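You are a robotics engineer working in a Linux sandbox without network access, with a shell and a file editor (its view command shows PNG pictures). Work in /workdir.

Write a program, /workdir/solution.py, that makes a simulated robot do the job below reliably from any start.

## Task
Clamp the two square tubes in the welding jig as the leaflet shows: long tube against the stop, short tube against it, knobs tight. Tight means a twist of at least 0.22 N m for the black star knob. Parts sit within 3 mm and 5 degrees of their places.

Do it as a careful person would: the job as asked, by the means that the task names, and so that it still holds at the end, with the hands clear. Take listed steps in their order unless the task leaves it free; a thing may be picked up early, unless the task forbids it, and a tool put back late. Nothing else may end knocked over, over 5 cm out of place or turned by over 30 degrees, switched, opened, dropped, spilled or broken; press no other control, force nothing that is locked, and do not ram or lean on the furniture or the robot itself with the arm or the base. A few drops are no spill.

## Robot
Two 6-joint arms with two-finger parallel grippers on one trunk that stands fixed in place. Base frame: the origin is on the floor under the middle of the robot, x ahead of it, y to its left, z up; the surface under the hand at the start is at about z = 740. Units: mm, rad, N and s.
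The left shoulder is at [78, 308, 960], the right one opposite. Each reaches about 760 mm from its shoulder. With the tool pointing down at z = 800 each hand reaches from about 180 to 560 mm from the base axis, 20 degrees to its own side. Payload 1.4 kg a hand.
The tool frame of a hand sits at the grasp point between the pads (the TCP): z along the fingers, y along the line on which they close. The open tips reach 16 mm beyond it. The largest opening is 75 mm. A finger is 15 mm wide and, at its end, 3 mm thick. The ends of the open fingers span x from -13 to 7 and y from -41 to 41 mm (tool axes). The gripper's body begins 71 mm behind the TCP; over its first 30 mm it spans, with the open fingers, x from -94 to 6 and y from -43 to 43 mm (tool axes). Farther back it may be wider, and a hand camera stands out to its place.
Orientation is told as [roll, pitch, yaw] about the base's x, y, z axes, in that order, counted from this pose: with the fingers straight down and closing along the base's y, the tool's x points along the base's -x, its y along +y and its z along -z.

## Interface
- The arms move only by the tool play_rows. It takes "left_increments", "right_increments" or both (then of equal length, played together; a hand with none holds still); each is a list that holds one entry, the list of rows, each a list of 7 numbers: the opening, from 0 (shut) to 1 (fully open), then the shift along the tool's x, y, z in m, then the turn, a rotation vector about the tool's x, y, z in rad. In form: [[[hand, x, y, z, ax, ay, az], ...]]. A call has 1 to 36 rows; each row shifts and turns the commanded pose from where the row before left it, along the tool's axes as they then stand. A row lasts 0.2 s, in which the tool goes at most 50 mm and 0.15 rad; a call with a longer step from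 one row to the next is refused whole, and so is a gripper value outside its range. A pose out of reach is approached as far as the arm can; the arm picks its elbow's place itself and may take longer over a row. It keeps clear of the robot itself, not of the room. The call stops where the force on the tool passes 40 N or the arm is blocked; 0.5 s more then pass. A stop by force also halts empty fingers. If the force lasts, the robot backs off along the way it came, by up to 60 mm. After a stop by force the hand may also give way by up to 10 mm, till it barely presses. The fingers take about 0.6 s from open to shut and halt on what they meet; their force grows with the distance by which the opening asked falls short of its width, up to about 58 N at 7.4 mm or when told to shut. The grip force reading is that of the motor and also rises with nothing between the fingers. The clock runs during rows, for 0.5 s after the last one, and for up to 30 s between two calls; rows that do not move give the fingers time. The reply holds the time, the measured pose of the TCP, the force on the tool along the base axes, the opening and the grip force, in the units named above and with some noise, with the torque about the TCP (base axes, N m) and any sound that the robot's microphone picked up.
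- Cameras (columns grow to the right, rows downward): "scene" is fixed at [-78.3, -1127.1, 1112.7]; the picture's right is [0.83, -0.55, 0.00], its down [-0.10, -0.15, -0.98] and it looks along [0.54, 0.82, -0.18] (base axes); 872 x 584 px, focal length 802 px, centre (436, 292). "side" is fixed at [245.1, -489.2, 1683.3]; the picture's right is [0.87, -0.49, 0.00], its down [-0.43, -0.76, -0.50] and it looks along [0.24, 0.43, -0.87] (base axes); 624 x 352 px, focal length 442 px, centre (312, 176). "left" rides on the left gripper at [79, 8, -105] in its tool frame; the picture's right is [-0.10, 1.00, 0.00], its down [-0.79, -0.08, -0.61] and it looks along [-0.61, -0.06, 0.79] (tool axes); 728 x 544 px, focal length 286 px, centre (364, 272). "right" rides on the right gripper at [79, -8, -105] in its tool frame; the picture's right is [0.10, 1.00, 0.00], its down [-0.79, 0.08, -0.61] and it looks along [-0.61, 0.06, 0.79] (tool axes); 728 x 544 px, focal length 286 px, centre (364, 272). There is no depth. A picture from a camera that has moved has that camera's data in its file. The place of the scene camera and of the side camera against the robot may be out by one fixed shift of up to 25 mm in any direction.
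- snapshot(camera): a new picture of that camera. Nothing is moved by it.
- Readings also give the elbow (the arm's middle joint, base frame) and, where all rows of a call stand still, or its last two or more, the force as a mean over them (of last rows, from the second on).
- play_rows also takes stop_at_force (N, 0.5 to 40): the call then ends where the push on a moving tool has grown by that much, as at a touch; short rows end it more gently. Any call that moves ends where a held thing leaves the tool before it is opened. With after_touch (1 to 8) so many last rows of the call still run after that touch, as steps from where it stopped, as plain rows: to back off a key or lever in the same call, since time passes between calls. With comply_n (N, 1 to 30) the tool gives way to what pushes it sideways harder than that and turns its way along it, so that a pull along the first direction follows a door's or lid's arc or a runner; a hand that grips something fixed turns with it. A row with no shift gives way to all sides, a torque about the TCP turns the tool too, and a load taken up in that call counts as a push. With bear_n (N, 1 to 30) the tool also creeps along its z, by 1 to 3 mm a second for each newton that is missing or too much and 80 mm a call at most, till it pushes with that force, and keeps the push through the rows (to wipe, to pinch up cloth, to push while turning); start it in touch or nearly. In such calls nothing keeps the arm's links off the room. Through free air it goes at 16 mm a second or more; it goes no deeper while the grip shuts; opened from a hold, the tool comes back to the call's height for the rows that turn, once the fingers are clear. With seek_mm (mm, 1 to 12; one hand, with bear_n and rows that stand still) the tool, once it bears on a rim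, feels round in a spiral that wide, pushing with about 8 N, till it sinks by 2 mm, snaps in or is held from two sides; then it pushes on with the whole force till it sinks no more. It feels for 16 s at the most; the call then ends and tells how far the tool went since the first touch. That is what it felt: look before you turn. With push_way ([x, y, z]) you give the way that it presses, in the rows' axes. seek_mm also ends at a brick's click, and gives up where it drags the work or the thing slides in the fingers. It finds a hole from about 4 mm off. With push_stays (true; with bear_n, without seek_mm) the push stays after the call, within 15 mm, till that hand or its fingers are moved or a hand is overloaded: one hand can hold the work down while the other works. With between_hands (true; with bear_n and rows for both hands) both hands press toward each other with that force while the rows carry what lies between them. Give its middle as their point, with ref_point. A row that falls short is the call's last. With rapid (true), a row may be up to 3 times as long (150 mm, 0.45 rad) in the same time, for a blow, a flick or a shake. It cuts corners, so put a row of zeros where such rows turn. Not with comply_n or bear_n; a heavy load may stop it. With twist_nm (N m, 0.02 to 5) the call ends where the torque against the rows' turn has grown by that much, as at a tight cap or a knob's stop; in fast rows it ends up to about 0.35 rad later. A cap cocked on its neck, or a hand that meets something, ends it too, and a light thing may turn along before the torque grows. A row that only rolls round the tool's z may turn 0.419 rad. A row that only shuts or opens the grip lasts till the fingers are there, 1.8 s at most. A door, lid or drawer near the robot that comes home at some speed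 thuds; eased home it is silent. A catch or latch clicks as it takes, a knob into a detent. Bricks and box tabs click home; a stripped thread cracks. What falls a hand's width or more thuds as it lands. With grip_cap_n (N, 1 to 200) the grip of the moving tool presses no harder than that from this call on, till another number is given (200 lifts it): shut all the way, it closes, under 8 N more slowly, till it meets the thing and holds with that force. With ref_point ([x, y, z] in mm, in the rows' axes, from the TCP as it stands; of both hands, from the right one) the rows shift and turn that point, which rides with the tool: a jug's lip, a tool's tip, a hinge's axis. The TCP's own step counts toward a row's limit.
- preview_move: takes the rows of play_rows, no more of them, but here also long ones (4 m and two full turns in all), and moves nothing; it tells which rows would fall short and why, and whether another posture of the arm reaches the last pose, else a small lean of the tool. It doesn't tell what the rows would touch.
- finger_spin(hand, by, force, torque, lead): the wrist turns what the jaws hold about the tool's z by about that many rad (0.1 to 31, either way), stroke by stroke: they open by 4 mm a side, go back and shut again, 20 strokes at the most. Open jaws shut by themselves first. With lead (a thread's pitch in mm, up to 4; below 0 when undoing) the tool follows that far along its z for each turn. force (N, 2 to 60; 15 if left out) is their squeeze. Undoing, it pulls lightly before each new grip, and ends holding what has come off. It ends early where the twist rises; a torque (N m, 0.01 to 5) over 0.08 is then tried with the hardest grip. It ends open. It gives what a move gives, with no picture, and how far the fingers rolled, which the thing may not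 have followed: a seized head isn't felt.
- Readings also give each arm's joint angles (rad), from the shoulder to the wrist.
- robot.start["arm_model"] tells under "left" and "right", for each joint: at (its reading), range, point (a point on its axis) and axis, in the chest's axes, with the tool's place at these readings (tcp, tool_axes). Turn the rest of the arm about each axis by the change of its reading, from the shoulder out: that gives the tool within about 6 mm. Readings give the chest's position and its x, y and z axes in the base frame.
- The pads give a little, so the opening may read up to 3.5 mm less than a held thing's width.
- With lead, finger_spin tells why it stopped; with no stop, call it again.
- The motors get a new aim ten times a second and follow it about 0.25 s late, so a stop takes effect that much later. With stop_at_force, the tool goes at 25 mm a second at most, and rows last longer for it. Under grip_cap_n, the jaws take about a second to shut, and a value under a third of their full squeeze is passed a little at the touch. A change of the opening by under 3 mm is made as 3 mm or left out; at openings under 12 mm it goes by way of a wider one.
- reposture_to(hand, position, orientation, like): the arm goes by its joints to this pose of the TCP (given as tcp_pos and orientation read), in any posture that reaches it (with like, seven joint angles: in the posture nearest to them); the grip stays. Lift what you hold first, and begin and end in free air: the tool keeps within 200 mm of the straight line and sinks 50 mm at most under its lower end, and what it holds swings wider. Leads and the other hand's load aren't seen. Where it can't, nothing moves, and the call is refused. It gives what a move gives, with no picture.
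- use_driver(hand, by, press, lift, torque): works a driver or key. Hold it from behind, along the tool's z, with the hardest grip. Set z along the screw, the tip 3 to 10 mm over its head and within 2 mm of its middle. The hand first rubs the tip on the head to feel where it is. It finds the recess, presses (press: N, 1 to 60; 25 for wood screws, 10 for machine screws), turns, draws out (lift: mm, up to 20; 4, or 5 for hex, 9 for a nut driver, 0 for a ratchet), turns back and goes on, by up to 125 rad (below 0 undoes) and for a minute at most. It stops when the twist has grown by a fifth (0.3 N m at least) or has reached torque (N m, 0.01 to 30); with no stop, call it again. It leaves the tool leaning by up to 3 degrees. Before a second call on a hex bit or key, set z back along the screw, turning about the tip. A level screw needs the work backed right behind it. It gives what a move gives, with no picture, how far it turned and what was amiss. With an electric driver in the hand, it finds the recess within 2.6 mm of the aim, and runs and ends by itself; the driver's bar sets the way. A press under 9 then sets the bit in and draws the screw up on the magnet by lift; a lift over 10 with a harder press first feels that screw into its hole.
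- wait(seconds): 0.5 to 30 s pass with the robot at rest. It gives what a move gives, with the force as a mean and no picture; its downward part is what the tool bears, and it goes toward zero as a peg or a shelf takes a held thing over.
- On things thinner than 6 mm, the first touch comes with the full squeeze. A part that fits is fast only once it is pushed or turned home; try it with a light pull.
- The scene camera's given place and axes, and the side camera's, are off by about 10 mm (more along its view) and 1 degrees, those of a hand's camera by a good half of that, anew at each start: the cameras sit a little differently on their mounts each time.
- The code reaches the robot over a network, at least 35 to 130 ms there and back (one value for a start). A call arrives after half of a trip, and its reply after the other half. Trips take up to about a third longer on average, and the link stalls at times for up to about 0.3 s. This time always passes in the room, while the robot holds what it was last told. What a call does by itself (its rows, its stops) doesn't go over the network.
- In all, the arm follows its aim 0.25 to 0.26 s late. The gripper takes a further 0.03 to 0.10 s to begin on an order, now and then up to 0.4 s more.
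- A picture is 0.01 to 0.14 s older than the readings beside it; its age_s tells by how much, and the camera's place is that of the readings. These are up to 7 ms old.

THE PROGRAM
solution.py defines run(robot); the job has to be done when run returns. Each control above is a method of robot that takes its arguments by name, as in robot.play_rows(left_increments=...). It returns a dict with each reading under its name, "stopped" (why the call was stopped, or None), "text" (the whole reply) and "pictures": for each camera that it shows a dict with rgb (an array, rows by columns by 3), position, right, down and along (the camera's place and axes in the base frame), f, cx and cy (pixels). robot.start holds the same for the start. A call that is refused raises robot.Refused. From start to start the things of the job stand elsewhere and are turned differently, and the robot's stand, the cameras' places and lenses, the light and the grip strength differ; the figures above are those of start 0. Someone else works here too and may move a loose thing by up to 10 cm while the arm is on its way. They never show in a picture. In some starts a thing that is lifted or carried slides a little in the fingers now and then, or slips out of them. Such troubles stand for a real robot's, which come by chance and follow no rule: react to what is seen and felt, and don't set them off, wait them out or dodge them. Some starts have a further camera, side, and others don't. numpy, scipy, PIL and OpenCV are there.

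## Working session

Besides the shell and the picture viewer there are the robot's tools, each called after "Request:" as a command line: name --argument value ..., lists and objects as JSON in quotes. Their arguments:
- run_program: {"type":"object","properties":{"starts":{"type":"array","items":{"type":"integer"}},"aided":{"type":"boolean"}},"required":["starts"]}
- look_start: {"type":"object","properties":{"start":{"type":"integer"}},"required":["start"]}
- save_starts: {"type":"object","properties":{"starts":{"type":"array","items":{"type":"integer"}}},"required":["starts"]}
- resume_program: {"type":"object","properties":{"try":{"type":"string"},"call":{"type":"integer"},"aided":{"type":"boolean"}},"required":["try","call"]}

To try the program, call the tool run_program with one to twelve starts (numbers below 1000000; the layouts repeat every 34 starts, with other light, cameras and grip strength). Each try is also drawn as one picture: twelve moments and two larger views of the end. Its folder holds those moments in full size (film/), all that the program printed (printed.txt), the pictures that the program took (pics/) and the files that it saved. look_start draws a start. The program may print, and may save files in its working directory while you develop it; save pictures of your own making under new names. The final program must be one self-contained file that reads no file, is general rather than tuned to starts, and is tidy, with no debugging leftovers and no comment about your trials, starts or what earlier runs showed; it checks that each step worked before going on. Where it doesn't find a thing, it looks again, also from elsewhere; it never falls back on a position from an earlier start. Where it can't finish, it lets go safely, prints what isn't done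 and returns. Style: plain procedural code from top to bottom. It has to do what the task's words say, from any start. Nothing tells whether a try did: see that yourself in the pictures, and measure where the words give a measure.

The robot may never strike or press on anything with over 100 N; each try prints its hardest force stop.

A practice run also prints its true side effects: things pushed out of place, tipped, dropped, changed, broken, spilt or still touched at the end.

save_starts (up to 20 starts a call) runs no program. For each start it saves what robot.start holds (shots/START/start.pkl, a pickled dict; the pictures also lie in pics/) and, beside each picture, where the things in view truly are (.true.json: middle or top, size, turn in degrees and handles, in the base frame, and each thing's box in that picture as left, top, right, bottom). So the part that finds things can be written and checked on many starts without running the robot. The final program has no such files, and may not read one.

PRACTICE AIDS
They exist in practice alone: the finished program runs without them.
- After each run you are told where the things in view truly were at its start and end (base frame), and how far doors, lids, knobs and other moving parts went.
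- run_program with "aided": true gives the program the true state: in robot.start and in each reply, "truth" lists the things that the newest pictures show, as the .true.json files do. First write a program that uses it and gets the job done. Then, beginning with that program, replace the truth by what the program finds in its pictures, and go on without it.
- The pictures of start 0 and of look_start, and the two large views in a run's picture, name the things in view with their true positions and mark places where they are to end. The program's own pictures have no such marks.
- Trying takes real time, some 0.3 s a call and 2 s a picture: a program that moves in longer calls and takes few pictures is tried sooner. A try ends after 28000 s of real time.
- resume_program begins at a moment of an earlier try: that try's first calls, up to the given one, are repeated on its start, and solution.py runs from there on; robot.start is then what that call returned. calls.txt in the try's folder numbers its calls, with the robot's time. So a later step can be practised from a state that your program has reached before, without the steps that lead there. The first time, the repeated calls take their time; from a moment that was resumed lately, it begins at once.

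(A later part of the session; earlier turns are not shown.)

```bash
cd /workdir && cat src/h_act.py
```

```text
# ---------------------------------------------------------------- keeping track of the things

SURVEY = [(-150, 200), (-150, 400), (10, 410), (170, 400), (170, 220), (10, 240)]


def others_than(cell, thing):
    return [other for other in cell.things if other is not thing and all(other is not arm.held for arm in cell.arms)]


def refit(cell, thing, views, prior):
    """Bring a thing's pose up to date. Tells whether the views show it about where it was."""
    model, others = SHAPES[thing.kind], others_than(cell, thing)
    fit, *moved = [fit_pose(views, model, guess, prior, others, slack=0.5 * (len(views) > 1))
                   for guess in [thing.pose, *search(views, model, [thing.pose], 14, others)]]
    fit = best_of([fit] + [other for other in moved if merit(other) > merit(fit) + 0.04])
    log("  refit", thing.kind, fit.score, fit.count, difference(fit.pose, thing.pose, model.middle) * [1, 1, 1, 57, 57, 57])  #DBG
    tilted = len(views) == 1 and size(fit.pose[2, :3] - thing.pose[2, :3]) > 5 * DEG
    there = fit.score > min(least_score(thing.kind) - 0.07, 0.55) and fit.count > 20 and not tilted
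    along = fit.pose[:3, 0]
    ends_unseen = thing.kind in TUBES and not is_fixed(fit, along, 2)
    if ends_unseen:
        fit.pose = shifted(fit.pose, along * (along @ (thing.pose - fit.pose)[:3, 3]))
    if there:
        thing.pose = grounded(cell, thing.kind, fit.pose)
    return there and not ends_unseen


def look_over(cell, arm, places, count, near=260):
    take_turn(cell, arm)
    return [view for x, y in places for view in look_at(cell, arm, np.array([x, y, BENCH]), near, near + 60, count)]


def look_for(cell, kind):
    """Search for a missing thing: around where it was last, farther around, and then all over the bench."""
    place, anywhere = cell.last_seen.get(kind, np.zeros(3)), np.array(SURVEY + [(0, 70), (-160, 40), (150, 70)])
    arms = sorted(cell.arms, key=lambda arm: size(to_shoulder(arm, place)))
    rounds = [([(arm, anywhere * [1, SIDE[arm.hand]], 3, 230) for arm in arms], 1000)]
    if kind in cell.last_seen:
        around = circle(100, 0, place, 5)[:, :2]
        rounds[:0] = [([(arms[0], [place[:2]], 4, 200)], 150), ([(arms[0], around, 2, 220)], 260)]
    views = []
    for tours, reach in rounds:
        if missing(cell, kind):
            cell.ground = STUD_TOP
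            views += [view for tour in tours for view in look_over(cell, *tour)]
            cell.ground = BENCH
            review(cell, views, place, reach)


def review(cell, views, place, reach):
    """Check the loose things within reach of a place against new views, and add those that turn up."""
    gone = []
    for thing in cell.things:
        chosen = best_views(views, middle_of(thing), [], 5)
        if not thing.placed and size((middle_of(thing) - place)[:2]) < reach and len(chosen) > 2:
            gone += [] if refit(cell, thing, chosen, rest_leeway(thing.kind)) else [thing]
    cell.things = [thing for thing in cell.things if thing not in gone]
    cell.last_seen.update({thing.kind: middle_of(thing) for thing in gone})
    detect(cell, views, np.maximum(place[:2] - reach, WORK_LOW), np.minimum(place[:2] + reach, WORK_HIGH))
    cell.things += [thing for thing in gone if thing.kind in SLABS and missing(cell, thing.kind)]


def forget(cell, thing):
    """Strike a thing off the list, so that it is looked for again."""
    cell.things.remove(thing)
    cell.last_seen[thing.kind] = middle_of(thing)


def lose(cell, thing, why):
    forget(cell, thing)
    raise Trouble("the %s %s" % (thing.kind, why))


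def plate_in(cell, view):
    """Where this view shows the plate; this takes up what the calibration leaves."""
    plate = cell.things[0]
    for prior in (leeway(1, 0.2), leeway(3, 0.8)):
        fit = fit_pose([view], SHAPES["plate"], plate.pose, prior, others_than(cell, plate), slack=0)
        if fit.score > 0.6:
            break
    log("  plate", fit.score, fit.count, difference(fit.pose, plate.pose, np.zeros(3)) * [1, 1, 1, 57, 57, 57])  #DBG
    return fit.pose if fit.score > 0.5 else plate.pose


# ---------------------------------------------------------------- holding

def miss(arm, tool):
    return difference(tool_of(arm), tool, np.zeros(3))


def settle(arm, tool, within):
    for _ in range(4):
        glide(arm, tool)
        if size(miss(arm, tool)[:3]) < within:
            break


def backed_off(tool, distance):
    """The tool's pose farther up, in the plane of the fingers."""
    return shifted(tool, distance * unit(Z - tool[2, 1] * tool[:3, 1]))


def check_held(cell, arm):
    """Make sure that the held thing is still between the fingers."""
    thing = arm.held
    thing.pose = tool_of(arm) @ arm.grip
    if arm.width < 0.5 * arm.held_width:
        arm.held = None
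        lose(cell, thing, "slipped out of the fingers")


def slips_of(model, pose, tool, hanging):
    """Poses that a held thing may have slipped into, each with the widths of the search for its edges."""
    across, along = tool[:3, 1], pose[:3, model.longest]
    along = along - (along @ across) * across
    changes = [(-sink * Z, swing, (4, 3, 2, 1.5, 1, 1)) for sink in ((0, 4, 8, 12) if hanging else (0,))
               for swing in (0, 10, -10, 22, -22, 36, -36)]
    if model.radius > 50:
        changes += [(slide * along, swing, (12, 8, 6, 4, 3, 2, 1.5, 1, 1)) for slide in range(-40, 41, 8)
                    for swing in (0, 6, -6)]
    return [(nudged(pose, np.r_[shift, swing * DEG * across], carry(tool, PADS)), spreads)
            for shift, swing, spreads in changes]


def measure_grip(cell, arm, view, level=None):
    """Measure how the held thing sits between the fingers. With a level, it rests at that height.

    With no end in sight, a tube's rounded edges can feign a slight tilt, which is therefore not believed.
    """
    check_held(cell, arm)
    model, tool, guess = SHAPES[arm.held.kind], view.tool, view.tool @ arm.grip
    lever, view.held = carry(tool, PADS) - carry(guess, model.middle), []
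    if level is None:
        prior = leeway((1.5, 0.4, 1.5), (1, 6, 1.5), tool[:3, :3], lever)
    else:
        guess = shifted(guess, (level - guess[2, 3]) * Z)
        prior = leeway((1.5, 0.4, 1.5), (1, 3, 1.5), tool[:3, :3], lever) + leeway((99, 99, 0.7), 99)
    fit = fit_pose([view], model, guess, prior, slack=0)
    if merit(fit) < 0.7:
        slipped = [fit_pose([view], model, slip, prior, spreads=spreads, slack=0)
                   for slip, spreads in slips_of(model, guess, tool, level is None)]
        to_beat = max(merit(fit) + 0.08, 0.5)
        gains = [merit(other) - to_beat - 0.2 * size(difference(other.pose, guess, model.middle)[3:])
                 if is_fixed(other, other.pose[:3, model.longest]) else 0 for other in slipped]
        fit = slipped[np.argmax(gains)] if max(gains) > 0 else fit
    if arm.held.kind in TUBES and not is_fixed(fit, fit.pose[:3, 0]) and size((fit.pose - guess)[:3, 0]) < 8 * DEG:
        untilted = leeway((0.1, 99, 0.1), (99, 0.1, 99), tool[:3, :3], lever)
        fit = fit_pose([view], model, guess, prior + untilted, slack=0)
    log("  in hand", level, fit.score, fit.count, difference(inverse(tool) @ fit.pose, arm.grip, carry(inverse(arm.grip), 8 * Z)) * [1, 1, 1, 57, 57, 57], "width", arm.width)  #DBG
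    if fit.score < 0.3 and fit.count > 30 and level is None:
        raise Trouble("the %s sits oddly in the fingers" % arm.held.kind)
    if fit.score > 0.45:
        arm.grip = inverse(tool) @ fit.pose
    view.held = [Record(kind=arm.held.kind, pose=tool @ arm.grip, halo=1.5)]


def hover_over(cell, arm, thing, offset):
    """Go above a thing that is to be gripped, and measure where it lies. Tells whether it is seen there."""
    travel_above(cell, arm, backed_off(thing.pose @ offset, 40), 10)
    return refit(cell, thing, [look(arm)], leeway((3, 3, 0.7), (2, 2, 4)))


def pick_up(cell, plan):
    arm, thing = plan.arm, plan.thing
    take_turn(cell, arm)
    offset, arm.opening = inverse(thing.pose) @ plan.tool, FULL_OPENING
    if not hover_over(cell, arm, thing, offset):
        if not refit(cell, thing, look_at(cell, arm, middle_of(thing), 180, 230, 3), rest_leeway(thing.kind)):
            lose(cell, thing, "is no longer where it was")
        hover_over(cell, arm, thing, offset)
    tool = thing.pose @ offset
    askew = min((inverse(offset) @ likeness for likeness, _ in likenesses(thing.kind)),
                key=lambda grip: size(grip - plan.grip))
    slant = size(difference(askew, plan.grip, np.zeros(3))[3:])
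    opening = arm.opening = plan.width + 15 * slant + 2 * plan.room
    glide(arm, backed_off(tool, 30))
    settle(arm, tool, 2)
    log("  at grip", miss(arm, tool) * [1, 1, 1, 57, 57, 57], arm.force, "slant", slant / DEG)  #DBG
    if size(miss(arm, tool)[:3]) < 5:
        if slant > 0.2:
            glide(arm, backed_off(tool, -16 * slant), 0.07, free=False)
        set_fingers(arm, 0)
    log("  closed", miss(arm, tool) * [1, 1, 1, 57, 57, 57], arm.width, arm.force, arm.reply[arm.hand + "_finger_force"])  #DBG
    if not plan.width - 5 < arm.width < plan.width + 4 + 15 * slant:
        set_fingers(arm, opening)
        glide(arm, backed_off(tool, 45))
        lose(cell, thing, "was not gripped as meant")
    astray = difference(inverse(tool_of(arm)) @ tool, np.eye(4), np.zeros(3))
    arm.held, arm.held_width = thing, plan.width
    arm.grip = nudged(plan.grip, astray * [1, 0, 1, 0, 1, 0], np.zeros(3))
    rise = sunk(height_map(cell, 4, [thing]), thing.kind, thing.pose[None])[0]
    glide(arm, shifted(tool_of(arm), (rise + 20) * Z), 0.2)
    check_held(cell, arm)
    if slant > 0.05 and arm.width > plan.width + 1 and thing.kind != "knob":
        arm.grip, arm.held_width = askew, round(arm.width)
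        raise Trouble("the %s is held askew" % thing.kind)


def let_go(arm):
    """Ease off, open the fingers and draw them back."""
    tool = tool_of(arm)
    glide(arm, tool, free=False)
    set_fingers(arm, arm.held_width + 2 * FINGER_ROOM)
    thing, arm.held = arm.held, None
    thing.pose = tool @ arm.grip
    if thing.kind == "bridge":
        tool = tool @ frame(-30 * Z)
        glide(arm, tool, 0.3)
    glide(arm, backed_off(tool, 45), 0.3)


def advance(arm, tool, way, start, end):
    """Move the tool by stages along a way through a pose till it is held up. Tells how far it got."""
    for stage in np.linspace(start, end, int(np.ceil((end - start) / 5)) + 1):
        glide(arm, shifted(tool, stage * way), 0.07, free=False)
        got = miss(arm, tool)[:3] @ way
        log("    stage", stage, miss(arm, tool) * [1, 1, 1, 57, 57, 57], arm.force)  #DBG
        if stage - got > 5.5:
            break
    return got


def has_room(cell, arm, tool):
    """Whether the hand can take this pose, give or take a little."""
    joints, reachable = eased(arm, tool[None])
    lean = size(difference(true_tool(arm, joints[0]), tool, np.zeros(3))[3:])
    gap = clearance(height_map(cell, 2, [arm.held]), tool[None], hand_points(arm.held_width))[0]
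    return reachable[0] and lean < 4 * DEG and gap > -3


def seat(cell, arm, target, depth):
    """Lower the held thing into its place by light taps, with a new look and aim after each."""
    left, lead = np.inf, np.zeros(3)
    for tap in range(20):
        view = look(arm)
        measure_grip(cell, arm, view)
        place = plate_in(cell, view) @ target
        log("  seen at", left, difference(view.tool @ arm.grip, place, np.zeros(3)) * [1, 1, 1, 57, 57, 57])  #DBG
        if left < depth - 2 and (view.tool @ arm.grip - place)[2, 3] < depth - 4.5:
            return
        if not has_room(cell, arm, target @ inverse(arm.grip)):
            raise Trouble("the %s has shifted in the fingers" % arm.held.kind)
        if left < depth + 4:
            measure_grip(cell, arm, view, place[2, 3] + depth - 0.5)
            log("  touch off", difference(view.tool @ arm.grip, place, np.zeros(3)) * [1, 1, 1, 57, 57, 57])  #DBG
            lead = np.clip(lead - 0.4 * (view.tool @ arm.grip - place)[:3, 3] * [1, 1, 0], -3.5, 3.5)
        spiral = turn(Z, 2.4 * tap) @ X * 0.6 * max(tap - 3, 0) ** 0.5
        tool = shifted(place @ inverse(arm.grip), lead + spiral)
        for height in (13, 9, 5):
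            glide(arm, shifted(tool, (depth + height) * Z), 0.2)
        log("    over", lead, miss(arm, tool) * [1, 1, 1, 57, 57, 57])  #DBG
        if size(miss(arm, tool)[:2]) > 10:
            raise Trouble("the %s is caught beside its place" % arm.held.kind)
        left = -advance(arm, tool, -Z, 7 - depth, 12)
        check_held(cell, arm)
        if left < depth - 5:
            log("  seated after", tap + 1, left)  #DBG
            return
        if left >= depth + 4:
            glide(arm, shifted(tool_of(arm), 10 * Z), 0.2)
    raise Trouble("the %s doesn't go into its place" % arm.held.kind)


def set_down(cell, arm, tool):
    """Put the held thing down on the level or into a hole, to be taken with another grip."""
    thing, target = arm.held, tool @ arm.grip
    in_hole = thing.kind in PINNED and np.linalg.norm(HOLES - target[:3, 3], axis=1).min() < 1
    travel_above(cell, arm, tool, 25 + PIN * in_hole)
    if in_hole:
        seat(cell, arm, target, PIN)
    else:
        with contextlib.suppress(Trouble):
            measure_grip(cell, arm, look(arm))
        advance(arm, target @ inverse(arm.grip), -Z, -3, 12)
    let_go(arm)
    thing.pose = target


def shove(cell, tube, goal):
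    """Slide a tube along its cradles with the shut fingers, till it touches."""
    plan = plan_shove(cell, tube, goal)
    log("shove", plan.arm.hand, plan.cost, plan.touch[:3, 2], plan.touch[:3, 1])  #DBG
    if not np.isfinite(plan.cost):
        raise Trouble("no hand can push the %s home" % tube.kind)
    arm = plan.arm
    take_turn(cell, arm)
    arm.opening = 0
    travel_above(cell, arm, plan.start, 30)
    settle(arm, plan.start, 2)
    glide(arm, shifted(plan.touch, 16 * goal[:3, 0]), 0.07, free=False)
    log("  shoved", miss(arm, plan.touch) * [1, 1, 1, 57, 57, 57], arm.force)  #DBG
    gap = -miss(arm, plan.touch)[:3] @ goal[:3, 0]
    glide(arm, plan.start, 0.2)
    arm.opening, tube.pose = FULL_OPENING, shifted(goal, -max(gap, 0) * goal[:3, 0])
    glide(arm, shifted(plan.start, 30 * Z))
    if gap > 4:
        raise Trouble("the %s doesn't slide home" % tube.kind)


def drag(cell, thing):
    """Press on a thing that no grip can take and draw it in. A stretched arm is soft, so the aim lies well below."""
    plan = plan_drag(cell, thing)
    log("drag", plan.arm.hand, plan.cost, plan.tool[:3, 2], plan.tool[:3, 1], plan.tool[:3, 3], plan.stroke)  #DBG
    if not np.isfinite(plan.cost):
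        lose(cell, thing, "lies where no grip takes it to its place")
    arm = plan.arm
    take_turn(cell, arm)
    arm.opening = 0
    travel_above(cell, arm, plan.tool, 30)
    settle(arm, plan.tool, 2)
    start = shifted(plan.tool, 12 * plan.way - 60 * Z)
    glide(arm, start, 0.07, free=False)
    log("  pressed", miss(arm, plan.tool) * [1, 1, 1, 57, 57, 57], arm.force)  #DBG
    follow(arm, eased(arm, straight(start, shifted(start, plan.stroke * plan.way), 10))[0], 0.1, free=False)
    log("  dragged", miss(arm, plan.tool) * [1, 1, 1, 57, 57, 57], arm.force)  #DBG
    glide(arm, shifted(tool_of(arm), 40 * Z), 0.2)
    arm.opening, thing.pose = FULL_OPENING, shifted(thing.pose, plan.stroke * plan.way)
    forget(cell, thing)


def put_aside(cell, arm, rests=None):
    """Set the held thing down at a handy free place, if there is one."""
    thing = arm.held
    grip = Record(tools=inverse(arm.grip)[None], widths=np.array([arm.held_width]), drawbacks=np.zeros(1))
    stations, drawbacks = way_stations(cell, thing, 400, rests)
    costs, tools = grip_costs(arm, height_map(cell, 4, [thing]), thing.kind, stations, grip, likenesses(thing.kind))
    costs = costs[:, 0] + np.where(drawbacks > 0, drawbacks, 5)
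    if np.isfinite(costs.min()):
        with contextlib.suppress(Trouble):
            glide(arm, shifted(tool_of(arm), 30 * Z))
            set_down(cell, arm, tools[costs.argmin(), 0].astype(float))


def free_hand(cell, arm):
    """Open the fingers. What they hold is set down first: flat, else as it hangs, else right below."""
    if arm.held:
        put_aside(cell, arm)
    thing = arm.held
    if arm.held:
        put_aside(cell, arm, [(tool_of(arm) @ arm.grip)[:3, :3]])
    if arm.held:
        advance(arm, tool_of(arm), -Z, 5, tool_of(arm)[2, 3] - BENCH)
        let_go(arm)
    if thing in cell.things:
        forget(cell, thing)
    if arm.opening == 0:
        set_fingers(arm, arm.width + 2 * FINGER_ROOM)


# ---------------------------------------------------------------- screwing

THREAD_LENGTH, THREAD_PITCH = 7.3, 1.25
KNOB_WIDTH = 35.4
TIGHT = 0.48


def turn_knob(arm, poses, start, end):
    """One stroke; where the knob resists, on by small steps. Tells whether it has become tight."""
    angle = start
    while angle < end - 1:
        stroke = eased(arm, poses(np.r_[np.arange(angle + 10, end, 10), end]))[0]
        if follow(arm, stroke, 0.65, free=False, twist_nm=0.3):
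            return False
        angle = max(angle + 1, angle - miss(arm, poses([angle])[0])[5] / DEG)
        twists = [0.0]
        while angle < end + 6 and (len(twists) < 5 or max(twists[-2:]) > 0.12):
            angle += 3
            follow(arm, eased(arm, poses([angle]))[0], free=False)
            twists.append(arm.reply[arm.hand + "_ft_torque"][2])
            log("    twist", angle, twists[-1], miss(arm, poses([angle])[0]) * [1, 1, 1, 57, 57, 57], arm.reply["stopped"], [line for line in arm.reply["text"].split("\n") if "sound" in line or "crack" in line])  #DBG
            if np.mean(twists[-2:]) > TIGHT:
                return True
    return False


def screw_down(cell, knob, goal):
    """Turn a knob that sits on its stud, stroke by stroke, till it is tight."""
    plan = plan_strokes(cell, knob, goal)
    log("strokes", plan.arm.hand, plan.cost, plan.start, plan.end, "tilt", np.arcsin(plan.tool[2, :2]) / DEG, plan.tool[:3, 3])  #DBG
    if not np.isfinite(plan.cost):
        raise Trouble("no hand can turn the knob")
    arm, height = plan.arm, np.clip(knob.pose[2, 3] - goal[2, 3], 0, THREAD_LENGTH)

    def poses(angles, rise=0):
        return goal @ frames((max(height, 0) + rise) * Z, spins(2, -np.array(angles) * DEG)) @ plan.tool

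    take_turn(cell, arm)
    arm.opening = KNOB_WIDTH + 2 * FINGER_ROOM
    travel_above(cell, arm, poses([plan.start])[0], 35)
    goal = plate_in(cell, look(arm)) @ goal
    settle(arm, poses([plan.start])[0], 2)
    tight = False
    while not tight and height > -THREAD_LENGTH:
        set_fingers(arm, 0)
        if not 26 < arm.width < KNOB_WIDTH + 2:
            break
        tight = turn_knob(arm, functools.partial(poses, rise=-2 * (height > 4)), plan.start, plan.end)
        log("  stroke", height, arm.width, miss(arm, poses([plan.end])[0]) * [1, 1, 1, 57, 57, 57], arm.force, arm.reply[arm.hand + "_ft_torque"])  #DBG
        height -= THREAD_PITCH * (plan.end - plan.start) / 360
        if not tight:
            set_fingers(arm, KNOB_WIDTH + 2 * FINGER_ROOM)
            follow(arm, eased(arm, poses(np.arange(plan.end, plan.start - 1, -10)))[0])
    arm.held, arm.held_width, arm.grip = knob, KNOB_WIDTH, inverse(plan.tool)
    let_go(arm)
    return tight
```

```bash
cd /workdir && cat src/i_job.py src/e_move.py
```

```text
# ---------------------------------------------------------------- the job

TUBE_LEVEL = 20.5
STEPS = [("cradle", spun(Z, PI / 2, (50, 50, 0))), ("cradle", spun(Z, PI / 2, (50, -50, 0))),
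         ("cradle", frame((0, 0, 0))), ("cradle", frame((-50, 0, 0))), ("stop", frame((50, 100, 0))),
         ("long tube", spun(Z, PI / 2, (50, -11.5, TUBE_LEVEL))), ("short tube", frame((-22.5, 0, TUBE_LEVEL))),
         ("bridge", frame((-25, 0, 0)))] + [("knob", frame((*stud, 41))) for stud in STUDS]
# How far above its place a thing first meets the jig.
ENTRY = {"cradle": PIN, "stop": PIN, "long tube": 16, "short tube": 16, "bridge": STUD_TOP - 33, "knob": STUD_TOP - 41}


def get_ready(cell):
    """Calibrate both arms and find the parts."""
    for arm in cell.arms:
        park(cell, arm)
    views = []
    for arm in cell.arms[::-1]:
        take_turn(cell, arm)
        arm.base = cell.arms[-1].base
        lock_on_plate(cell, arm)
        views += gauge_arm(cell, arm)
        views += look_over(cell, arm, np.array(SURVEY) * [1, SIDE[arm.hand]], 2)
    for view in views:
        view.tool = true_tool(view.arm, view.joints, view.sense)
        view.camera = view.tool @ camera_mount(view.arm.hand, view.arm.flaws)
    cell.ground = BENCH
    detect(cell, views)
    for slab in [thing for thing in cell.things if thing.kind in SLABS]:
        refit(cell, slab, best_views(views, middle_of(slab), [], 8), rest_leeway(slab.kind))
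    for kind in [kind for kind in STOCK if missing(cell, kind)][:1]:
        look_for(cell, kind)


def next_stage(cell, kind, goal, failures):
    """The plan that takes a thing of this kind one stage toward its place."""
    entry = shifted(goal, -TUBE_GAPS.get(kind, 0) * goal[:3, 0])
    loose = [thing for thing in cell.things if thing.kind == kind and not thing.placed]
    in_the_way = [thing for thing in loose if distance_from(cell.things[0], middle_of(thing)) < 0]
    plans = [plan_transfer(cell, thing, entry, failures) for thing in in_the_way or loose]
    plan = min(plans, key=lambda plan: plan.cost)
    log(kind, plan.arm.hand, plan.cost, "direct" if plan.direct else "VIA", plan.width, "no", plan.number, "tilt", np.arcsin(plan.tool[2, :2]) / DEG, plan.thing.pose[:3, 3], slope(plan.thing.pose) / DEG)  #DBG
    return plan


def carry_out(cell, plan):
    """Pick the thing up and put it where the plan says. Returns it if it has arrived in the jig."""
    if not np.isfinite(plan.cost):
        drag(cell, plan.thing)
        return None
    pick_up(cell, plan)
    arm, kind, tool = plan.arm, plan.thing.kind, plan.target @ inverse(plan.arm.grip)
    if not plan.direct:
        set_down(cell, arm, tool)
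        return None
    travel_above(cell, arm, tool, 38 if kind in TUBES else ENTRY[kind] + 12)
    seat(cell, arm, plan.target, ENTRY[kind])
    let_go(arm)
    return plan.thing


def has_arrived(thing, goal):
    """Whether a knob already sits on the goal's stud, or a tube lies in its cradles."""
    offset = carry(inverse(goal), thing.pose[:3, 3])
    if thing.kind in TUBES:
        return size(offset[1:]) < 3 and -22 < offset[0] < 3 and abs(thing.pose[:3, 0] @ goal[:3, 0]) > np.cos(3 * DEG)
    return thing.kind == "knob" and slope(thing.pose) < 0.2 and size(offset[:2]) < 4 and offset[2] < ENTRY["knob"] - 3


def check_place(cell, thing, goal):
    """Judge whether the thing is placed, with more pictures where one leaves doubt. Tells whether they show it."""
    model, arm = SHAPES[thing.kind], cell.working
    alike = min((goal @ likeness for likeness, _ in likenesses(thing.kind)), key=lambda pose: size(pose - thing.pose))
    prior = leeway((5, 0.7, 1) if thing.kind in TUBES else (0.5, 0.5, 4), (3, 3, 6), goal[:3, :3])
    turns = {"cradle": range(-75, 91, 15), "knob": range(0, 60, 15)}.get(thing.kind, [0])
    guesses = [thing.pose] + [alike @ spun(Z, angle * DEG) for angle in turns]
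    guesses += [shifted(guess, rise * Z) for guess in guesses[1:] for rise in (6, 12)]
    guesses += [shifted(alike, -gap * goal[:3, 0]) for gap in (4, 8, 12, 16) if thing.kind in TUBES]
    views = [look(arm)]
    for more in (0, 2, 2):
        views += look_at(cell, arm, carry(goal, model.middle), 150, 200, more) if more else []
        for view in views[-more:]:
            view.camera = inverse(plate_in(cell, view)) @ view.camera
        fit = best_of(fit_pose(views, model, guess, prior, others_than(cell, thing), slack=0.3) for guess in guesses)
        error = difference(fit.pose, alike, np.zeros(3)) * [1, 1, 1, 1, 1, thing.kind not in ROUND]
        log("  in place", fit.score, fit.count, error * [1, 1, 1, 57, 57, 57], goal[:3, 0] @ fit.weight[:3, :3] @ goal[:3, 0])  #DBG
        if fit.score > 0.55 and is_fixed(fit, goal[:3, 0]) and size(error[:3]) < 2.6 and size(error[3:]) < 4 * DEG:
            thing.pose, thing.placed = goal, True
            return True
    if fit.score > 0.55:
        thing.pose, thing.placed = fit.pose, False
    return fit.score > 0.55


def finish(cell, thing, goal):
    """Push a tube home or screw a knob tight, and check that the thing sits right."""
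    if thing.kind in TUBES:
        shove(cell, thing, goal)
    fast = thing.kind != "knob" or screw_down(cell, thing, goal)
    if not check_place(cell, thing, goal):
        lose(cell, thing, "is not in its place")
    thing.placed = thing.placed and fast
    if not thing.placed:
        raise Trouble("the %s does not sit right" % thing.kind)


def is_upset(cell):
    """Look whether a mishap has turned an empty cradle or shifted a tube that isn't clamped yet."""
    placed = [thing for thing in cell.things if thing.placed]
    tubes = [thing for thing in placed if thing.kind in TUBES]
    empty = [thing for thing in placed
             if thing.kind == "cradle" and all(distance_from(tube, middle_of(thing)) > 0 for tube in tubes)]
    movable = [] if any(thing.kind == "knob" for thing in placed) else empty + tubes
    for thing in movable:
        check_place(cell, thing, thing.pose)
    return not all(thing.placed for thing in movable)


def install(cell, kind, goal):
    """Bring a thing into its place, trying again where something goes wrong. Leaves off if that upsets the jig."""
    failures, mishap = [], False
    for _ in range(12):
        if missing(cell, kind):
            look_for(cell, kind)
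        loose = [thing for thing in cell.things if thing.kind == kind and not thing.placed]
        if not loose:
            raise Trouble("the %s is not to be found" % kind)
        if mishap and is_upset(cell):
            return
        plan, mishap = None, False
        try:
            thing = next((thing for thing in loose if has_arrived(thing, goal)), None)
            if not thing:
                plan = next_stage(cell, kind, goal, failures)
                thing = carry_out(cell, plan)
            if thing:
                finish(cell, thing, goal)
                return
        except Trouble as trouble:
            print("Trying again:", trouble)
            log("SETBACK", trouble)  #DBG
            failures, mishap = failures + [plan] * bool(plan), True
            free_hand(cell, cell.working)
        checkpoint(cell, "stage")  #DBG
    raise Trouble("the %s does not get into its place" % kind)


def steps_undone(cell):
    placed = [thing for thing in cell.things if thing.placed]
    return [(kind, goal) for kind, goal in STEPS
            if not any(thing.kind == kind and np.array_equal(thing.pose, goal) for thing in placed)]


def run(robot):
    robot = Counted(robot)  #DBG
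    cell = set_up(robot)
    try:
        get_ready(cell)
        checkpoint(cell, "ready")  #DBG
        for _ in range(2 * len(STEPS)):
            if steps_undone(cell):
                install(cell, *steps_undone(cell)[0])
                checkpoint(cell, "step")  #DBG
    except (Trouble, robot.Refused) as trouble:
        print("Stopped:", trouble)
    dump(cell)  #DBG
    for arm in cell.arms:
        with contextlib.suppress(Trouble, robot.Refused):
            free_hand(cell, arm)
            park(cell, arm)
    if steps_undone(cell):
        print("Not done:", ", ".join(kind for kind, _ in steps_undone(cell)))
# ---------------------------------------------------------------- keeping clear

MAP_LOW, MAP_STEP, MAP_SIZE = np.array([-600.0, -900.0]), 2.0, (600, 900)


def map_cells(points):
    return np.clip(((points[..., :2] - MAP_LOW) / MAP_STEP).round().astype(int), 0, np.array(MAP_SIZE) - 1)


def height_map(cell, margin, without=()):
    """How high things stand at each place, each widened by the margin."""
    bodies = [carry(thing.pose, body.corners) for thing in cell.things if thing not in without
              for body in SHAPES[thing.kind].solids]
    bodies.append(carry(base_pose(cell.arms[0], cell.arms[0].flaws), BEAM))
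    heights = np.full(MAP_SIZE, BENCH, np.float32)
    for corners in sorted(bodies, key=lambda corners: corners[:, 2].max()):
        outline = cv2.convexHull(map_cells(corners)[:, ::-1].astype(np.int32))
        cv2.fillConvexPoly(heights, outline, float(corners[:, 2].max()))
    reach = round(margin / MAP_STEP)
    return np.maximum(cv2.dilate(heights, (disc(reach, reach) > 0).astype(np.uint8)), cell.ground)


def clearance(heights, poses, points):
    """For each pose, how far its lowest point stays above the map."""
    gaps, points = np.empty(len(poses)), np.c_[points, np.ones(len(points))].T.astype(np.float32)
    on_map = (np.linalg.inv(frame([*MAP_LOW, 0], np.diag([MAP_STEP, MAP_STEP, 1]))) @ poses).astype(np.float32)
    for start in range(0, len(poses), 100):
        rows, columns, levels = (on_map[start:start + 100, axis] @ points for axis in range(3))
        under = cv2.remap(heights, columns, rows, cv2.INTER_NEAREST, borderMode=cv2.BORDER_REPLICATE)
        gaps[start:start + 100] = (levels - under).min(1)
    return gaps


def outline_of(arm):
    """Points on the hand and on what it holds, in the tool frame."""
    points = hand_points(round(max(arm.width, arm.opening)))
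    if arm.held:
        points = np.vstack([points, carry(arm.grip, SHAPES[arm.held.kind].edges[::3, :3])])
    return points


def eased(arm, poses):
    """Readings for the poses, each leaned about its TCP by as little as puts it in reach."""
    leans = np.repeat(np.r_[np.arange(0, 10, 0.25), np.arange(10, 50.0)], 2) * np.tile([-DEG, DEG], 80)
    outward = -to_shoulder(arm, poses[:, :3, 3])
    facing = spins(2, np.arctan2(outward[:, 1], outward[:, 0]))[:, None]
    axes = facing @ spins(1, leans) @ np.swapaxes(facing, 2, 3) @ poses[:, None, :3, :3]
    joints, reachable = solve(arm, frames(poses[:, None, :3, 3], axes))
    rows, first = np.arange(len(poses)), reachable.argmax(1)
    return joints[rows, first], reachable[rows, first]


def eased_out(arm, poses):
    """The same, with each pose moved ahead by as much as keeps the hand off the robot."""
    lacking = np.clip(10 - body_gap(arm.hand, eased(arm, poses)[0]), 0, 30)
    return eased(arm, shifted(poses, np.outer(lacking, arm.base[:3, 0])))


def straight(start, end, step):
    """Poses on the way from start to end, without the start."""
    change = difference(end, start, np.zeros(3))
    count = int(np.ceil(max(size(change[:3]), 200 * size(change[3:]), 1e-3) / step))
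    return np.array([nudged(start, change * k / count, start[:3, 3]) for k in range(1, count + 1)])


def divided(hand, waypoints, pace):
    """A path through the waypoints in joint space, in steps that one row can take."""
    path = [waypoints[0]]
    for end in waypoints[1:]:
        for count in range(1, 200):
            piece = np.linspace(path[-1], end, count + 1)
            steps = rows_between(forward(hand, piece))
            if max(np.linalg.norm(steps[:, :3], axis=1).max() / 0.048,
                   np.linalg.norm(steps[:, 3:], axis=1).max() / 0.145) < pace:
                break
        path += list(piece[1:])


def rows_between(poses):
    steps = np.linalg.inv(poses[:-1]) @ poses[1:]
    return np.c_[steps[:, :3, 3] / 1000, rotation_vector(steps[:, :3, :3])]


def rising(arm, joints, rise):
    """Waypoints straight up from these readings, as far as the arm gets."""
    lifts = np.outer(np.arange(20, rise + 1, 20), Z)
    if not len(lifts):
        return [joints]
    path, reachable = eased_out(arm, shifted(true_tool(arm, joints), lifts))
    return [joints, *path[np.cumprod(reachable) > 0]]


def route(cell, arm, goal, margin=14):
    """Waypoints to the goal that go up and across as far as the things between ask for, pause, and go down."""
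    heights, points = height_map(cell, margin, [arm.held]), outline_of(arm)
    best, widest = None, -np.inf
    for out, back in sorted(itertools.product((0, 40, 80, 140), repeat=2), key=sum):
        ascent, descent = rising(arm, arm.joints, out), rising(arm, goal, back)[::-1]
        for arch in (0, 0.2, 0.4):
            across = [ascent[-1], descent[0]]
            if arch:
                across.insert(1, np.mean(across, axis=0) - [0, arch, 0, 0, 0, 0])
            path = divided(arm.hand, across, 0.5)
            gap = min(clearance(heights, true_tool(arm, path), points).min(), body_gap(arm.hand, path).min() + 8)
            if gap > widest + 2:
                best, widest = ascent + across + descent[:1] * 2 * (back > 0) + descent[1:], gap
            if gap > 16:
                return best
    if widest < 0 and margin > 4:
        return route(cell, arm, goal, 4)
    if widest < 0:
        raise Trouble("no free way for the %s arm" % arm.hand)
    return best


# ---------------------------------------------------------------- moving

def note(arm, reply):
    """Take in the readings of a reply."""
    axes = pointing(*reply[arm.hand + "_orientation"][::-1])
    arm.joints = refined(arm.hand, joints_read(arm.hand, reply), frame(reply[arm.hand + "_tcp_pos"], axes))
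    arm.width = reply[arm.hand + "_gripper_width"]
    arm.force = np.array(reply[arm.hand + "_wrist_force"])  #DBG
    arm.reply = reply
    return reply


def play(arm, aims, **options):
    """Lead the arm through commanded poses in the base frame. Tells whether it went all the way."""
    steps = rows_between(np.array([arm.aim, *aims]))
    rows = np.c_[np.full(len(steps), arm.opening / FULL_OPENING), steps].tolist()
    for start in range(0, len(rows), 36):
        reply = note(arm, arm.robot.play_rows(**{arm.hand + "_increments": [rows[start:start + 36]]}, **options))
        if reply["stopped"] or "short" in reply["text"]:
            log("  stopped:", reply["stopped"], [line for line in reply["text"].split("\n") if "short" in line])  #DBG
            arm.aim, arm.aim_known = forward(arm.hand, arm.joints), False
            return False
    arm.aim = aims[-1]
    return True


def follow(arm, waypoints, pace=1.0, free=True, **options):
    """Go through readings, commanding ahead of them by what the joints' friction holds back.

    What is left over at the end of a move through free air is made up for in the next ones.
    """
    path = np.array([arm.joints, *waypoints])
    commands = [backward(arm.hand, arm.aim)]
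    for before, after in zip(path, path[1:]):
        arm.sense = np.where(np.abs(after - before) > 1e-3, np.sign(after - before), arm.sense)
        commands.append(after + FRICTION_LAG * arm.sense)
    aims = list(forward(arm.hand, divided(arm.hand, commands, pace)[1:]))
    if not play(arm, aims + aims[-1:] * 2, **options):
        return False
    if free:
        arm.aim = forward(arm.hand, commands[-1] + (0.4 if arm.aim_known else 1) * (arm.joints - path[-1]))
        arm.aim_known = True
    return True


def tool_of(arm):
    return true_tool(arm, arm.joints, arm.sense)


def glide(arm, tool, pace=0.4, **options):
    """Move the tool on a straight line."""
    joints, reachable = eased(arm, straight(tool_of(arm), tool, 18))
    if not reachable[0]:
        raise Trouble("the %s arm is at the end of its reach" % arm.hand)
    return follow(arm, joints[np.cumprod(reachable) > 0], pace, **options)


def set_fingers(arm, opening):
    arm.opening = min(opening, FULL_OPENING)
    play(arm, [arm.aim] * 2)


def travel(cell, arm, goal):
    for _ in range(3):
        unhindered = follow(arm, route(cell, arm, goal)[1:], 0.7 if arm.held else 1.0)
        if arm.held:
            check_held(cell, arm)
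        if unhindered and np.abs(arm.joints - goal).max() < 0.1:
            return
    raise Trouble("the %s arm is held up" % arm.hand)


def travel_above(cell, arm, tool, height):
    joints, reachable = eased_out(arm, shifted(tool, height * Z)[None])
    if not reachable[0]:
        raise Trouble("a place is out of the %s arm's reach" % arm.hand)
    travel(cell, arm, joints[0])


def park(cell, arm):
    travel(cell, arm, backward(arm.hand, frame([250, 490 * SIDE[arm.hand], 990], TOOL_DOWN)))


def take_turn(cell, arm):
    """Get the other arm out of the way."""
    if cell.working not in (None, arm):
        park(cell, cell.working)
    cell.working = arm


def look(arm):
    return make_view(arm, arm.robot.snapshot(camera=arm.hand)["pictures"][arm.hand])


def look_from(cell, arm, joints):
    """Take a picture from this posture, or from as near to it as the arm gets."""
    with contextlib.suppress(Trouble):
        travel(cell, arm, joints)
    return look(arm)


def viewpoints(cell, arm, target, near, far, steep):
    """Free postures that show the target ahead of the fingers, and the directions it is seen from."""
    count, draw = 2500, cell.random.uniform
    axes = pointing(draw(-PI, PI, count), draw(-1.1, 0.7, count), draw(-0.7, 0.7, count))
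    mount = camera_mount(arm.hand, arm.flaws)
    sight = unit(np.c_[draw(-0.25, 0.25, count), draw(-0.55, -0.35, count), np.ones(count)]) @ mount[:3, :3].T
    offsets = mount[:3, 3] + sight * draw(near, far, (count, 1))
    poses = frames(target - np.einsum("nij,nj->ni", axes, offsets), axes)
    directions = -np.einsum("nij,nj->ni", axes, sight)
    joints, good = solve(arm, poses)
    good &= (directions[:, 2] > steep) & (joints[:, 2] > JOINT_LOW[2] + 0.08) & (body_gap(arm.hand, joints) > 20)
    good[good] = clearance(height_map(cell, 24), poses[good], hand_points(FULL_OPENING)[::2]) > 24
    if good.sum() < 5 and far < 600:
        return viewpoints(cell, arm, target, near, far + 50, steep - 0.05)
    if not good.any():
        raise Trouble("the %s hand can't get a view" % arm.hand)
    return joints[good], directions[good]


def lock_on_plate(cell, arm):
    """Find the plate and set the arm's base frame by it."""
    target, reach = np.zeros(3), 240
    for _ in range(10):
        joints, directions = viewpoints(cell, arm, target, 300, 360, 0.8)
        view = look_from(cell, arm, joints[np.argmax(directions[:, 2] - 0.1 * np.abs(joints - arm.joints).max(1))])
        fit = find_plate(view, target, reach)
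        log("plate", arm.hand, fit.score, fit.count, fit.pose[:3, 3])  #DBG
        if fit.score < 0.55 or fit.count < 150:
            target, reach = np.r_[cell.random.uniform(-1, 1, 2) * [100, 200], 0], 240
            continue
        arm.base = spun(Z, -heading(fit.pose)) @ frame(-fit.pose[:3, 3] * [1, 1, 0]) @ arm.base
        if size(fit.pose[:2, 3]) < 35 and abs(heading(fit.pose)) < 0.2 and fit.score > 0.7:
            return
        target, reach = np.zeros(3), 120
    raise Trouble("the jig's plate is not to be seen")


def gauge_arm(cell, arm):
    """Look at the plate from postures that differ widely, and calibrate the arm. Returns the views."""
    joints, directions = viewpoints(cell, arm, np.zeros(3), 190, 330, 0.6)
    spaced = np.c_[joints * [2, 1, 1, 1, 1.5, 0.8], directions]
    chosen, views = [directions[:, 2].argmax()], []
    while len(chosen) < 20:
        chosen.append(np.linalg.norm(spaced[:, None] - spaced[chosen], axis=2).min(1).argmax())
    while chosen and len(arm.sightings) < 12:
        wanted = chosen[:12 - len(arm.sightings)]
        nearest = min(wanted, key=lambda k: np.abs(joints[k] - arm.joints).max())
        chosen.remove(nearest)
        views.append(look_from(cell, arm, joints[nearest]))
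        fit = find_plate(views[-1], np.zeros(3), 30)
        if fit.score > 0.6 and fit.count > 150 and abs(heading(fit.pose)) < 0.3:
            sight_plate(arm, views[-1], fit)
            calibrate(arm)
        log("gauge", arm.hand, fit.score, fit.count, fit.pose[:3, 3])  #DBG
    if len(arm.sightings) < 6:
        raise Trouble("the %s arm can't be calibrated on the plate" % arm.hand)
    log("flaws", arm.misfit, arm.flaws[:3], arm.flaws[3:21] / DEG, arm.flaws[21:24], arm.flaws[24:] / DEG)  #DBG
    return views


def set_up(robot):
    """What is known at the start: the arms' readings, and a rough guess at where the jig stands."""
    fixtures = [Record(kind="plate", pose=np.eye(4), halo=0, placed=True),
                Record(kind="leaflet", pose=np.eye(4), halo=-60, placed=True)]
    cell = Record(arms=[], things=fixtures, ground=STUD_TOP + 10, working=None, last_seen={},
                  random=np.random.default_rng(0))
    for hand in HANDS:
        arm = Record(robot=robot, hand=hand, base=frame([-465, -80, BENCH - 740]), flaws=USUAL_FLAWS.copy(),
                     sightings=[], sense=np.zeros(6), opening=FULL_OPENING, held=None, grip=None, aim_known=False)
        note(arm, robot.start)
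        arm.aim = forward(hand, arm.joints)
        cell.arms.append(arm)
    return cell


def look_at(cell, arm, target, near, far, count, steep=0.6):
    """Take pictures of a place from directions that differ."""
    joints, directions = viewpoints(cell, arm, target, near, far, steep)
    taken, views = [], []
    for _ in range(count):
        novelty = np.min([np.linalg.norm(directions - other, axis=1) for other in taken + [-Z]], axis=0)
        effort = np.abs(joints - arm.joints).max(1)
        choice = np.argmax(np.minimum(novelty, 0.75) + 0.4 * directions[:, 2] - 0.1 * effort)
        taken.append(directions[choice])
        views.append(look_from(cell, arm, joints[choice]))
    return views
```

```bash
cd /workdir && grep -n "stop" runs/039_start130/log.txt | head -20; ls runs/039_start130 | head -40; sed -n '/^.*stop left/,$p' runs/039_start130/log.txt | head -40; cat x7.py; cat dbg.py
```

```text
37:   cand stop False [260. 260.] score 0.87 462 tint 1.61 [251.14 258.16  -1.45] 0.65
155:stop left 12.77 direct 23.0 no 2 tilt [-56.04  15.29] [251.22 258.23 -10.45] 0.65
156:  refit stop 0.81 117 [-2.43 -1.41 -0.76 -0.76  0.18 -0.63]
159:SETBACK the stop was not gripped as meant
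161:   cand stop False [ 48.71 104.25] score 0.51 489 tint -0.21 [ 50.99 104.86  26.11] 2.8
162:   cand stop False [ 21.21 154.25] score 0.4 298 tint -0.04 [ 34.25 157.26 -15.7 ] 92.75
163:   cand stop False [ 41.21 154.25] score 0.34 222 tint -0.04 [ 27.57 156.7  -14.54] 90.18
164:   cand stop False [101.21  66.75] score 0.2 393 tint -0.03 [ 94.67  50.89 -14.73] 93.22
165:   cand stop True [ 48.71 104.25] score 0.96 40 tint 0.0 [ 46.27  74.79 -17.44] 117.18
166:   cand stop True [ 21.21 154.25] score 0.42 228 tint 0.09 [ -8.01 161.67 -23.48] 114.07
174:   cand stop False [-82.5  22.5] score 0.35 496 tint 0.27 [-76.67  23.7   25.2 ] 2.56
175:   cand stop False [-82.5  65. ] score 0.3 465 tint 0.1 [-65.54  49.67  24.53] 2.37
176:   cand stop False [-82.5 -17.5] score 0.34 680 tint -0.51 [-66.36  -5.36  12.75] 89.59
177:   cand stop False [-80.  -72.5] score 0.27 710 tint 0.04 [-65.55 -55.87  12.26] 89.23
178:   cand stop False [ -80.  -102.5] score 0.51 155 tint 0.0 [ -71.16 -113.04  -15.45] 87.54
179:   cand stop False [  40. -155.] score 0.25 378 tint 0.03 [  55.86 -146.78  -14.4 ] 87.58
180:   cand stop False [-17.5 155. ] score 0.3 459 tint -0.0 [-17.16 156.02 -13.58] 87.11
181:   cand stop False [   0.  -152.5] score 0.25 364 tint 0.03 [ -10.23 -146.84  -14.91] 89.19
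182:   cand stop True [-82.5  22.5] score 0.8 60 tint 0.0 [-50.4   -5.75 -13.7 ] 105.6
183:   cand stop True [-82.5  65. ] score 0.83 65 tint 0.0 [-51.73  54.36 -13.23] 106.34
calls.txt
cell.pkl
film
film.png
log.txt
pics
printed.txt
solution.py
state105.pkl
state125.pkl
state161.pkl
state198.pkl
state219.pkl
state229.pkl
views.pkl
stop left 12.77 direct 23.0 no 2 tilt [-56.04  15.29] [251.22 258.23 -10.45] 0.65
  refit stop 0.81 117 [-2.43 -1.41 -0.76 -0.76  0.18 -0.63]
  at grip [ 0.04 -1.1   0.52  0.    0.2  -0.25] [-1.  -0.1  0.1] slant 16.76
  closed [ 1.11  0.07 -5.02 -0.12 -0.19  0.08] 0.0 [-1.2  0.1  0.6] 45.9
SETBACK the stop was not gripped as meant
== checkpoint 229 stage t 391.8 95.1 views 70 MB 405 cpu 60.72
   cand stop False [ 48.71 104.25] score 0.51 489 tint -0.21 [ 50.99 104.86  26.11] 2.8
   cand stop False [ 21.21 154.25] score 0.4 298 tint -0.04 [ 34.25 157.26 -15.7 ] 92.75
   cand stop False [ 41.21 154.25] score 0.34 222 tint -0.04 [ 27.57 156.7  -14.54] 90.18
   cand stop False [101.21  66.75] score 0.2 393 tint -0.03 [ 94.67  50.89 -14.73] 93.22
   cand stop True [ 48.71 104.25] score 0.96 40 tint 0.0 [ 46.27  74.79 -17.44] 117.18
   cand stop True [ 21.21 154.25] score 0.42 228 tint 0.09 [ -8.01 161.67 -23.48] 114.07
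  refit board 0.96 294 [-0.02  0.1   0.16  0.01  0.02  0.09]
  refit rack 0.96 327 [-0.27  0.49 -0.19  0.03  0.05  0.01]
  refit bridge 0.9 971 [ 0.25  0.33 -0.01  0.13 -0.07 -0.02]
  refit long tube 0.82 1138 [ 0.28  0.33 -0.62 -0.31 -0.26  0.05]
  refit short tube 0.83 591 [ 0.18  0.23 -0.91  0.23 -0.04  0.14]
  refit knob 0.75 575 [ 0.06 -0.17  0.51 -0.29 -0.34  0.26]
  refit knob 0.76 560 [-0.09 -0.    0.99  0.21  0.18 -0.48]
   cand stop False [-82.5  22.5] score 0.35 496 tint 0.27 [-76.67  23.7   25.2 ] 2.56
   cand stop False [-82.5  65. ] score 0.3 465 tint 0.1 [-65.54  49.67  24.53] 2.37
   cand stop False [-82.5 -17.5] score 0.34 680 tint -0.51 [-66.36  -5.36  12.75] 89.59
   cand stop False [-80.  -72.5] score 0.27 710 tint 0.04 [-65.55 -55.87  12.26] 89.23
   cand stop False [ -80.  -102.5] score 0.51 155 tint 0.0 [ -71.16 -113.04  -15.45] 87.54
   cand stop False [  40. -155.] score 0.25 378 tint 0.03 [  55.86 -146.78  -14.4 ] 87.58
   cand stop False [-17.5 155. ] score 0.3 459 tint -0.0 [-17.16 156.02 -13.58] 87.11
   cand stop False [   0.  -152.5] score 0.25 364 tint 0.03 [ -10.23 -146.84  -14.91] 89.19
   cand stop True [-82.5  22.5] score 0.8 60 tint 0.0 [-50.4   -5.75 -13.7 ] 105.6
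   cand stop True [-82.5  65. ] score 0.83 65 tint 0.0 [-51.73  54.36 -13.23] 106.34
def run(robot):
    for path,last in CASES:
        cell=restore(robot,path)
        if all(size(forward(a.hand,a.joints)[:3,3]-robot.start[a.hand+'_tcp_pos'])<3 for a in cell.arms):break
    else:raise Exception('no state')
    note(cell.working,robot.start)
    try:
        for _ in range(20):
            if len(steps_undone(cell))>10-last:
                install(cell,*steps_undone(cell)[0]);checkpoint(cell,'step')
    except Trouble as t:print('TROUBLE',t)
    finally:dump(cell)
CASES=[('/workdir/runs/036_start110/state224.pkl',5)]
import pickle,time
np.set_printoptions(suppress=True,precision=2,linewidth=220)
import sys as _sys
LOGFILE=_sys.stdout if 'OFFLINE' in globals() else open('log.txt','w')
def log(*a):
    print(*[round(float(x),2) if isinstance(x,(float,np.floating)) else x for x in a],file=LOGFILE,flush=True)
def pack_view(v):
    d={k:x for k,x in v.__dict__.items() if k not in('image','clear','hand','arm','held') and not k.startswith('_')}
    d['jpg']=cv2.imencode('.webp',v.image,[cv2.IMWRITE_WEBP_QUALITY,101])[1];d['mask']=cv2.imencode('.png',v.clear.astype(np.uint8))[1]
    d['h']=v.arm.hand;d['held']=[(t.kind,t.pose) for t in v.held];d['solids']=[(b.corners,b.planes) for b in v.hand]
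    return d
NVIEWS=[0]
def keep(v):
    NVIEWS[0]+=1
    with open('views.pkl','ab' if NVIEWS[0]>1 else 'wb') as f:pickle.dump(pack_view(v),f)
def plain(t):return {k:x for k,x in t.__dict__.items() if isinstance(x,(str,float,int,bool,np.ndarray,np.generic,type(None)))}
def dump(cell,name='cell.pkl',first=0):
    pickle.dump(dict(views=[],arms=[dict(plain(a),sightings=[s.__dict__ for s in a.sightings]) for a in cell.arms],
        things=[plain(t) for t in cell.things],working=cell.working and cell.working.hand,ground=cell.ground),open(name,'wb'))
class Counted:
    def __init__(s,robot,n=0):s.robot=robot;s.n=n;s.start=robot.start;s.Refused=robot.Refused
    def __getattr__(s,name):
        f=getattr(s.robot,name)
        def g(**k):
            s.n+=1;return f(**k)
        return g
def checkpoint(cell,tag=''):
    for a in cell.arms:
        if a.held:a.heldi=cell.things.index(a.held)
    n=cell.arms[0].robot.n;log('== checkpoint',n,tag,'t',cell.arms[0].reply['time_s'],cell.arms[1].reply['time_s'],'views',NVIEWS[0],'MB',__import__('resource').getrusage(0).ru_maxrss//1000,'cpu',time.process_time());dump(cell,'state%d.pkl'%n)
def restore(robot,path):
    d=pickle.load(open(path,'rb'));robot=Counted(robot,int(path.split('state')[1][:-4]))
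    cell=Record(arms=[],things=[Record(**t) for t in d['things']],views=[],ground=d['ground'],working=None,last_seen={},random=np.random.default_rng(0))
    for a in d['arms']:
        arm=Record(**a);arm.robot=robot;arm.sightings=[Record(**s) for s in arm.sightings];arm.reply=dict(time_s=0);cell.arms.append(arm)
        if arm.hand==d['working']:cell.working=arm
        if 'held' not in a:arm.held=cell.things[arm.heldi]
    return cell
def rays(view, pixels):
    pixels = np.asarray(pixels, float)
    local = np.concatenate([(pixels - view.centre) / view.focal, np.ones(pixels.shape[:-1] + (1,))], -1)
    return local @ view.camera[:3, :3].T


def on_level(view, pixels, z):
    """Where the rays of pixels meet a level plane."""
    along, eye = rays(view, pixels), view.camera[:3, 3]
    return eye + along * ((z - eye[2]) / np.minimum(along[..., 2:], -1e-3))
```

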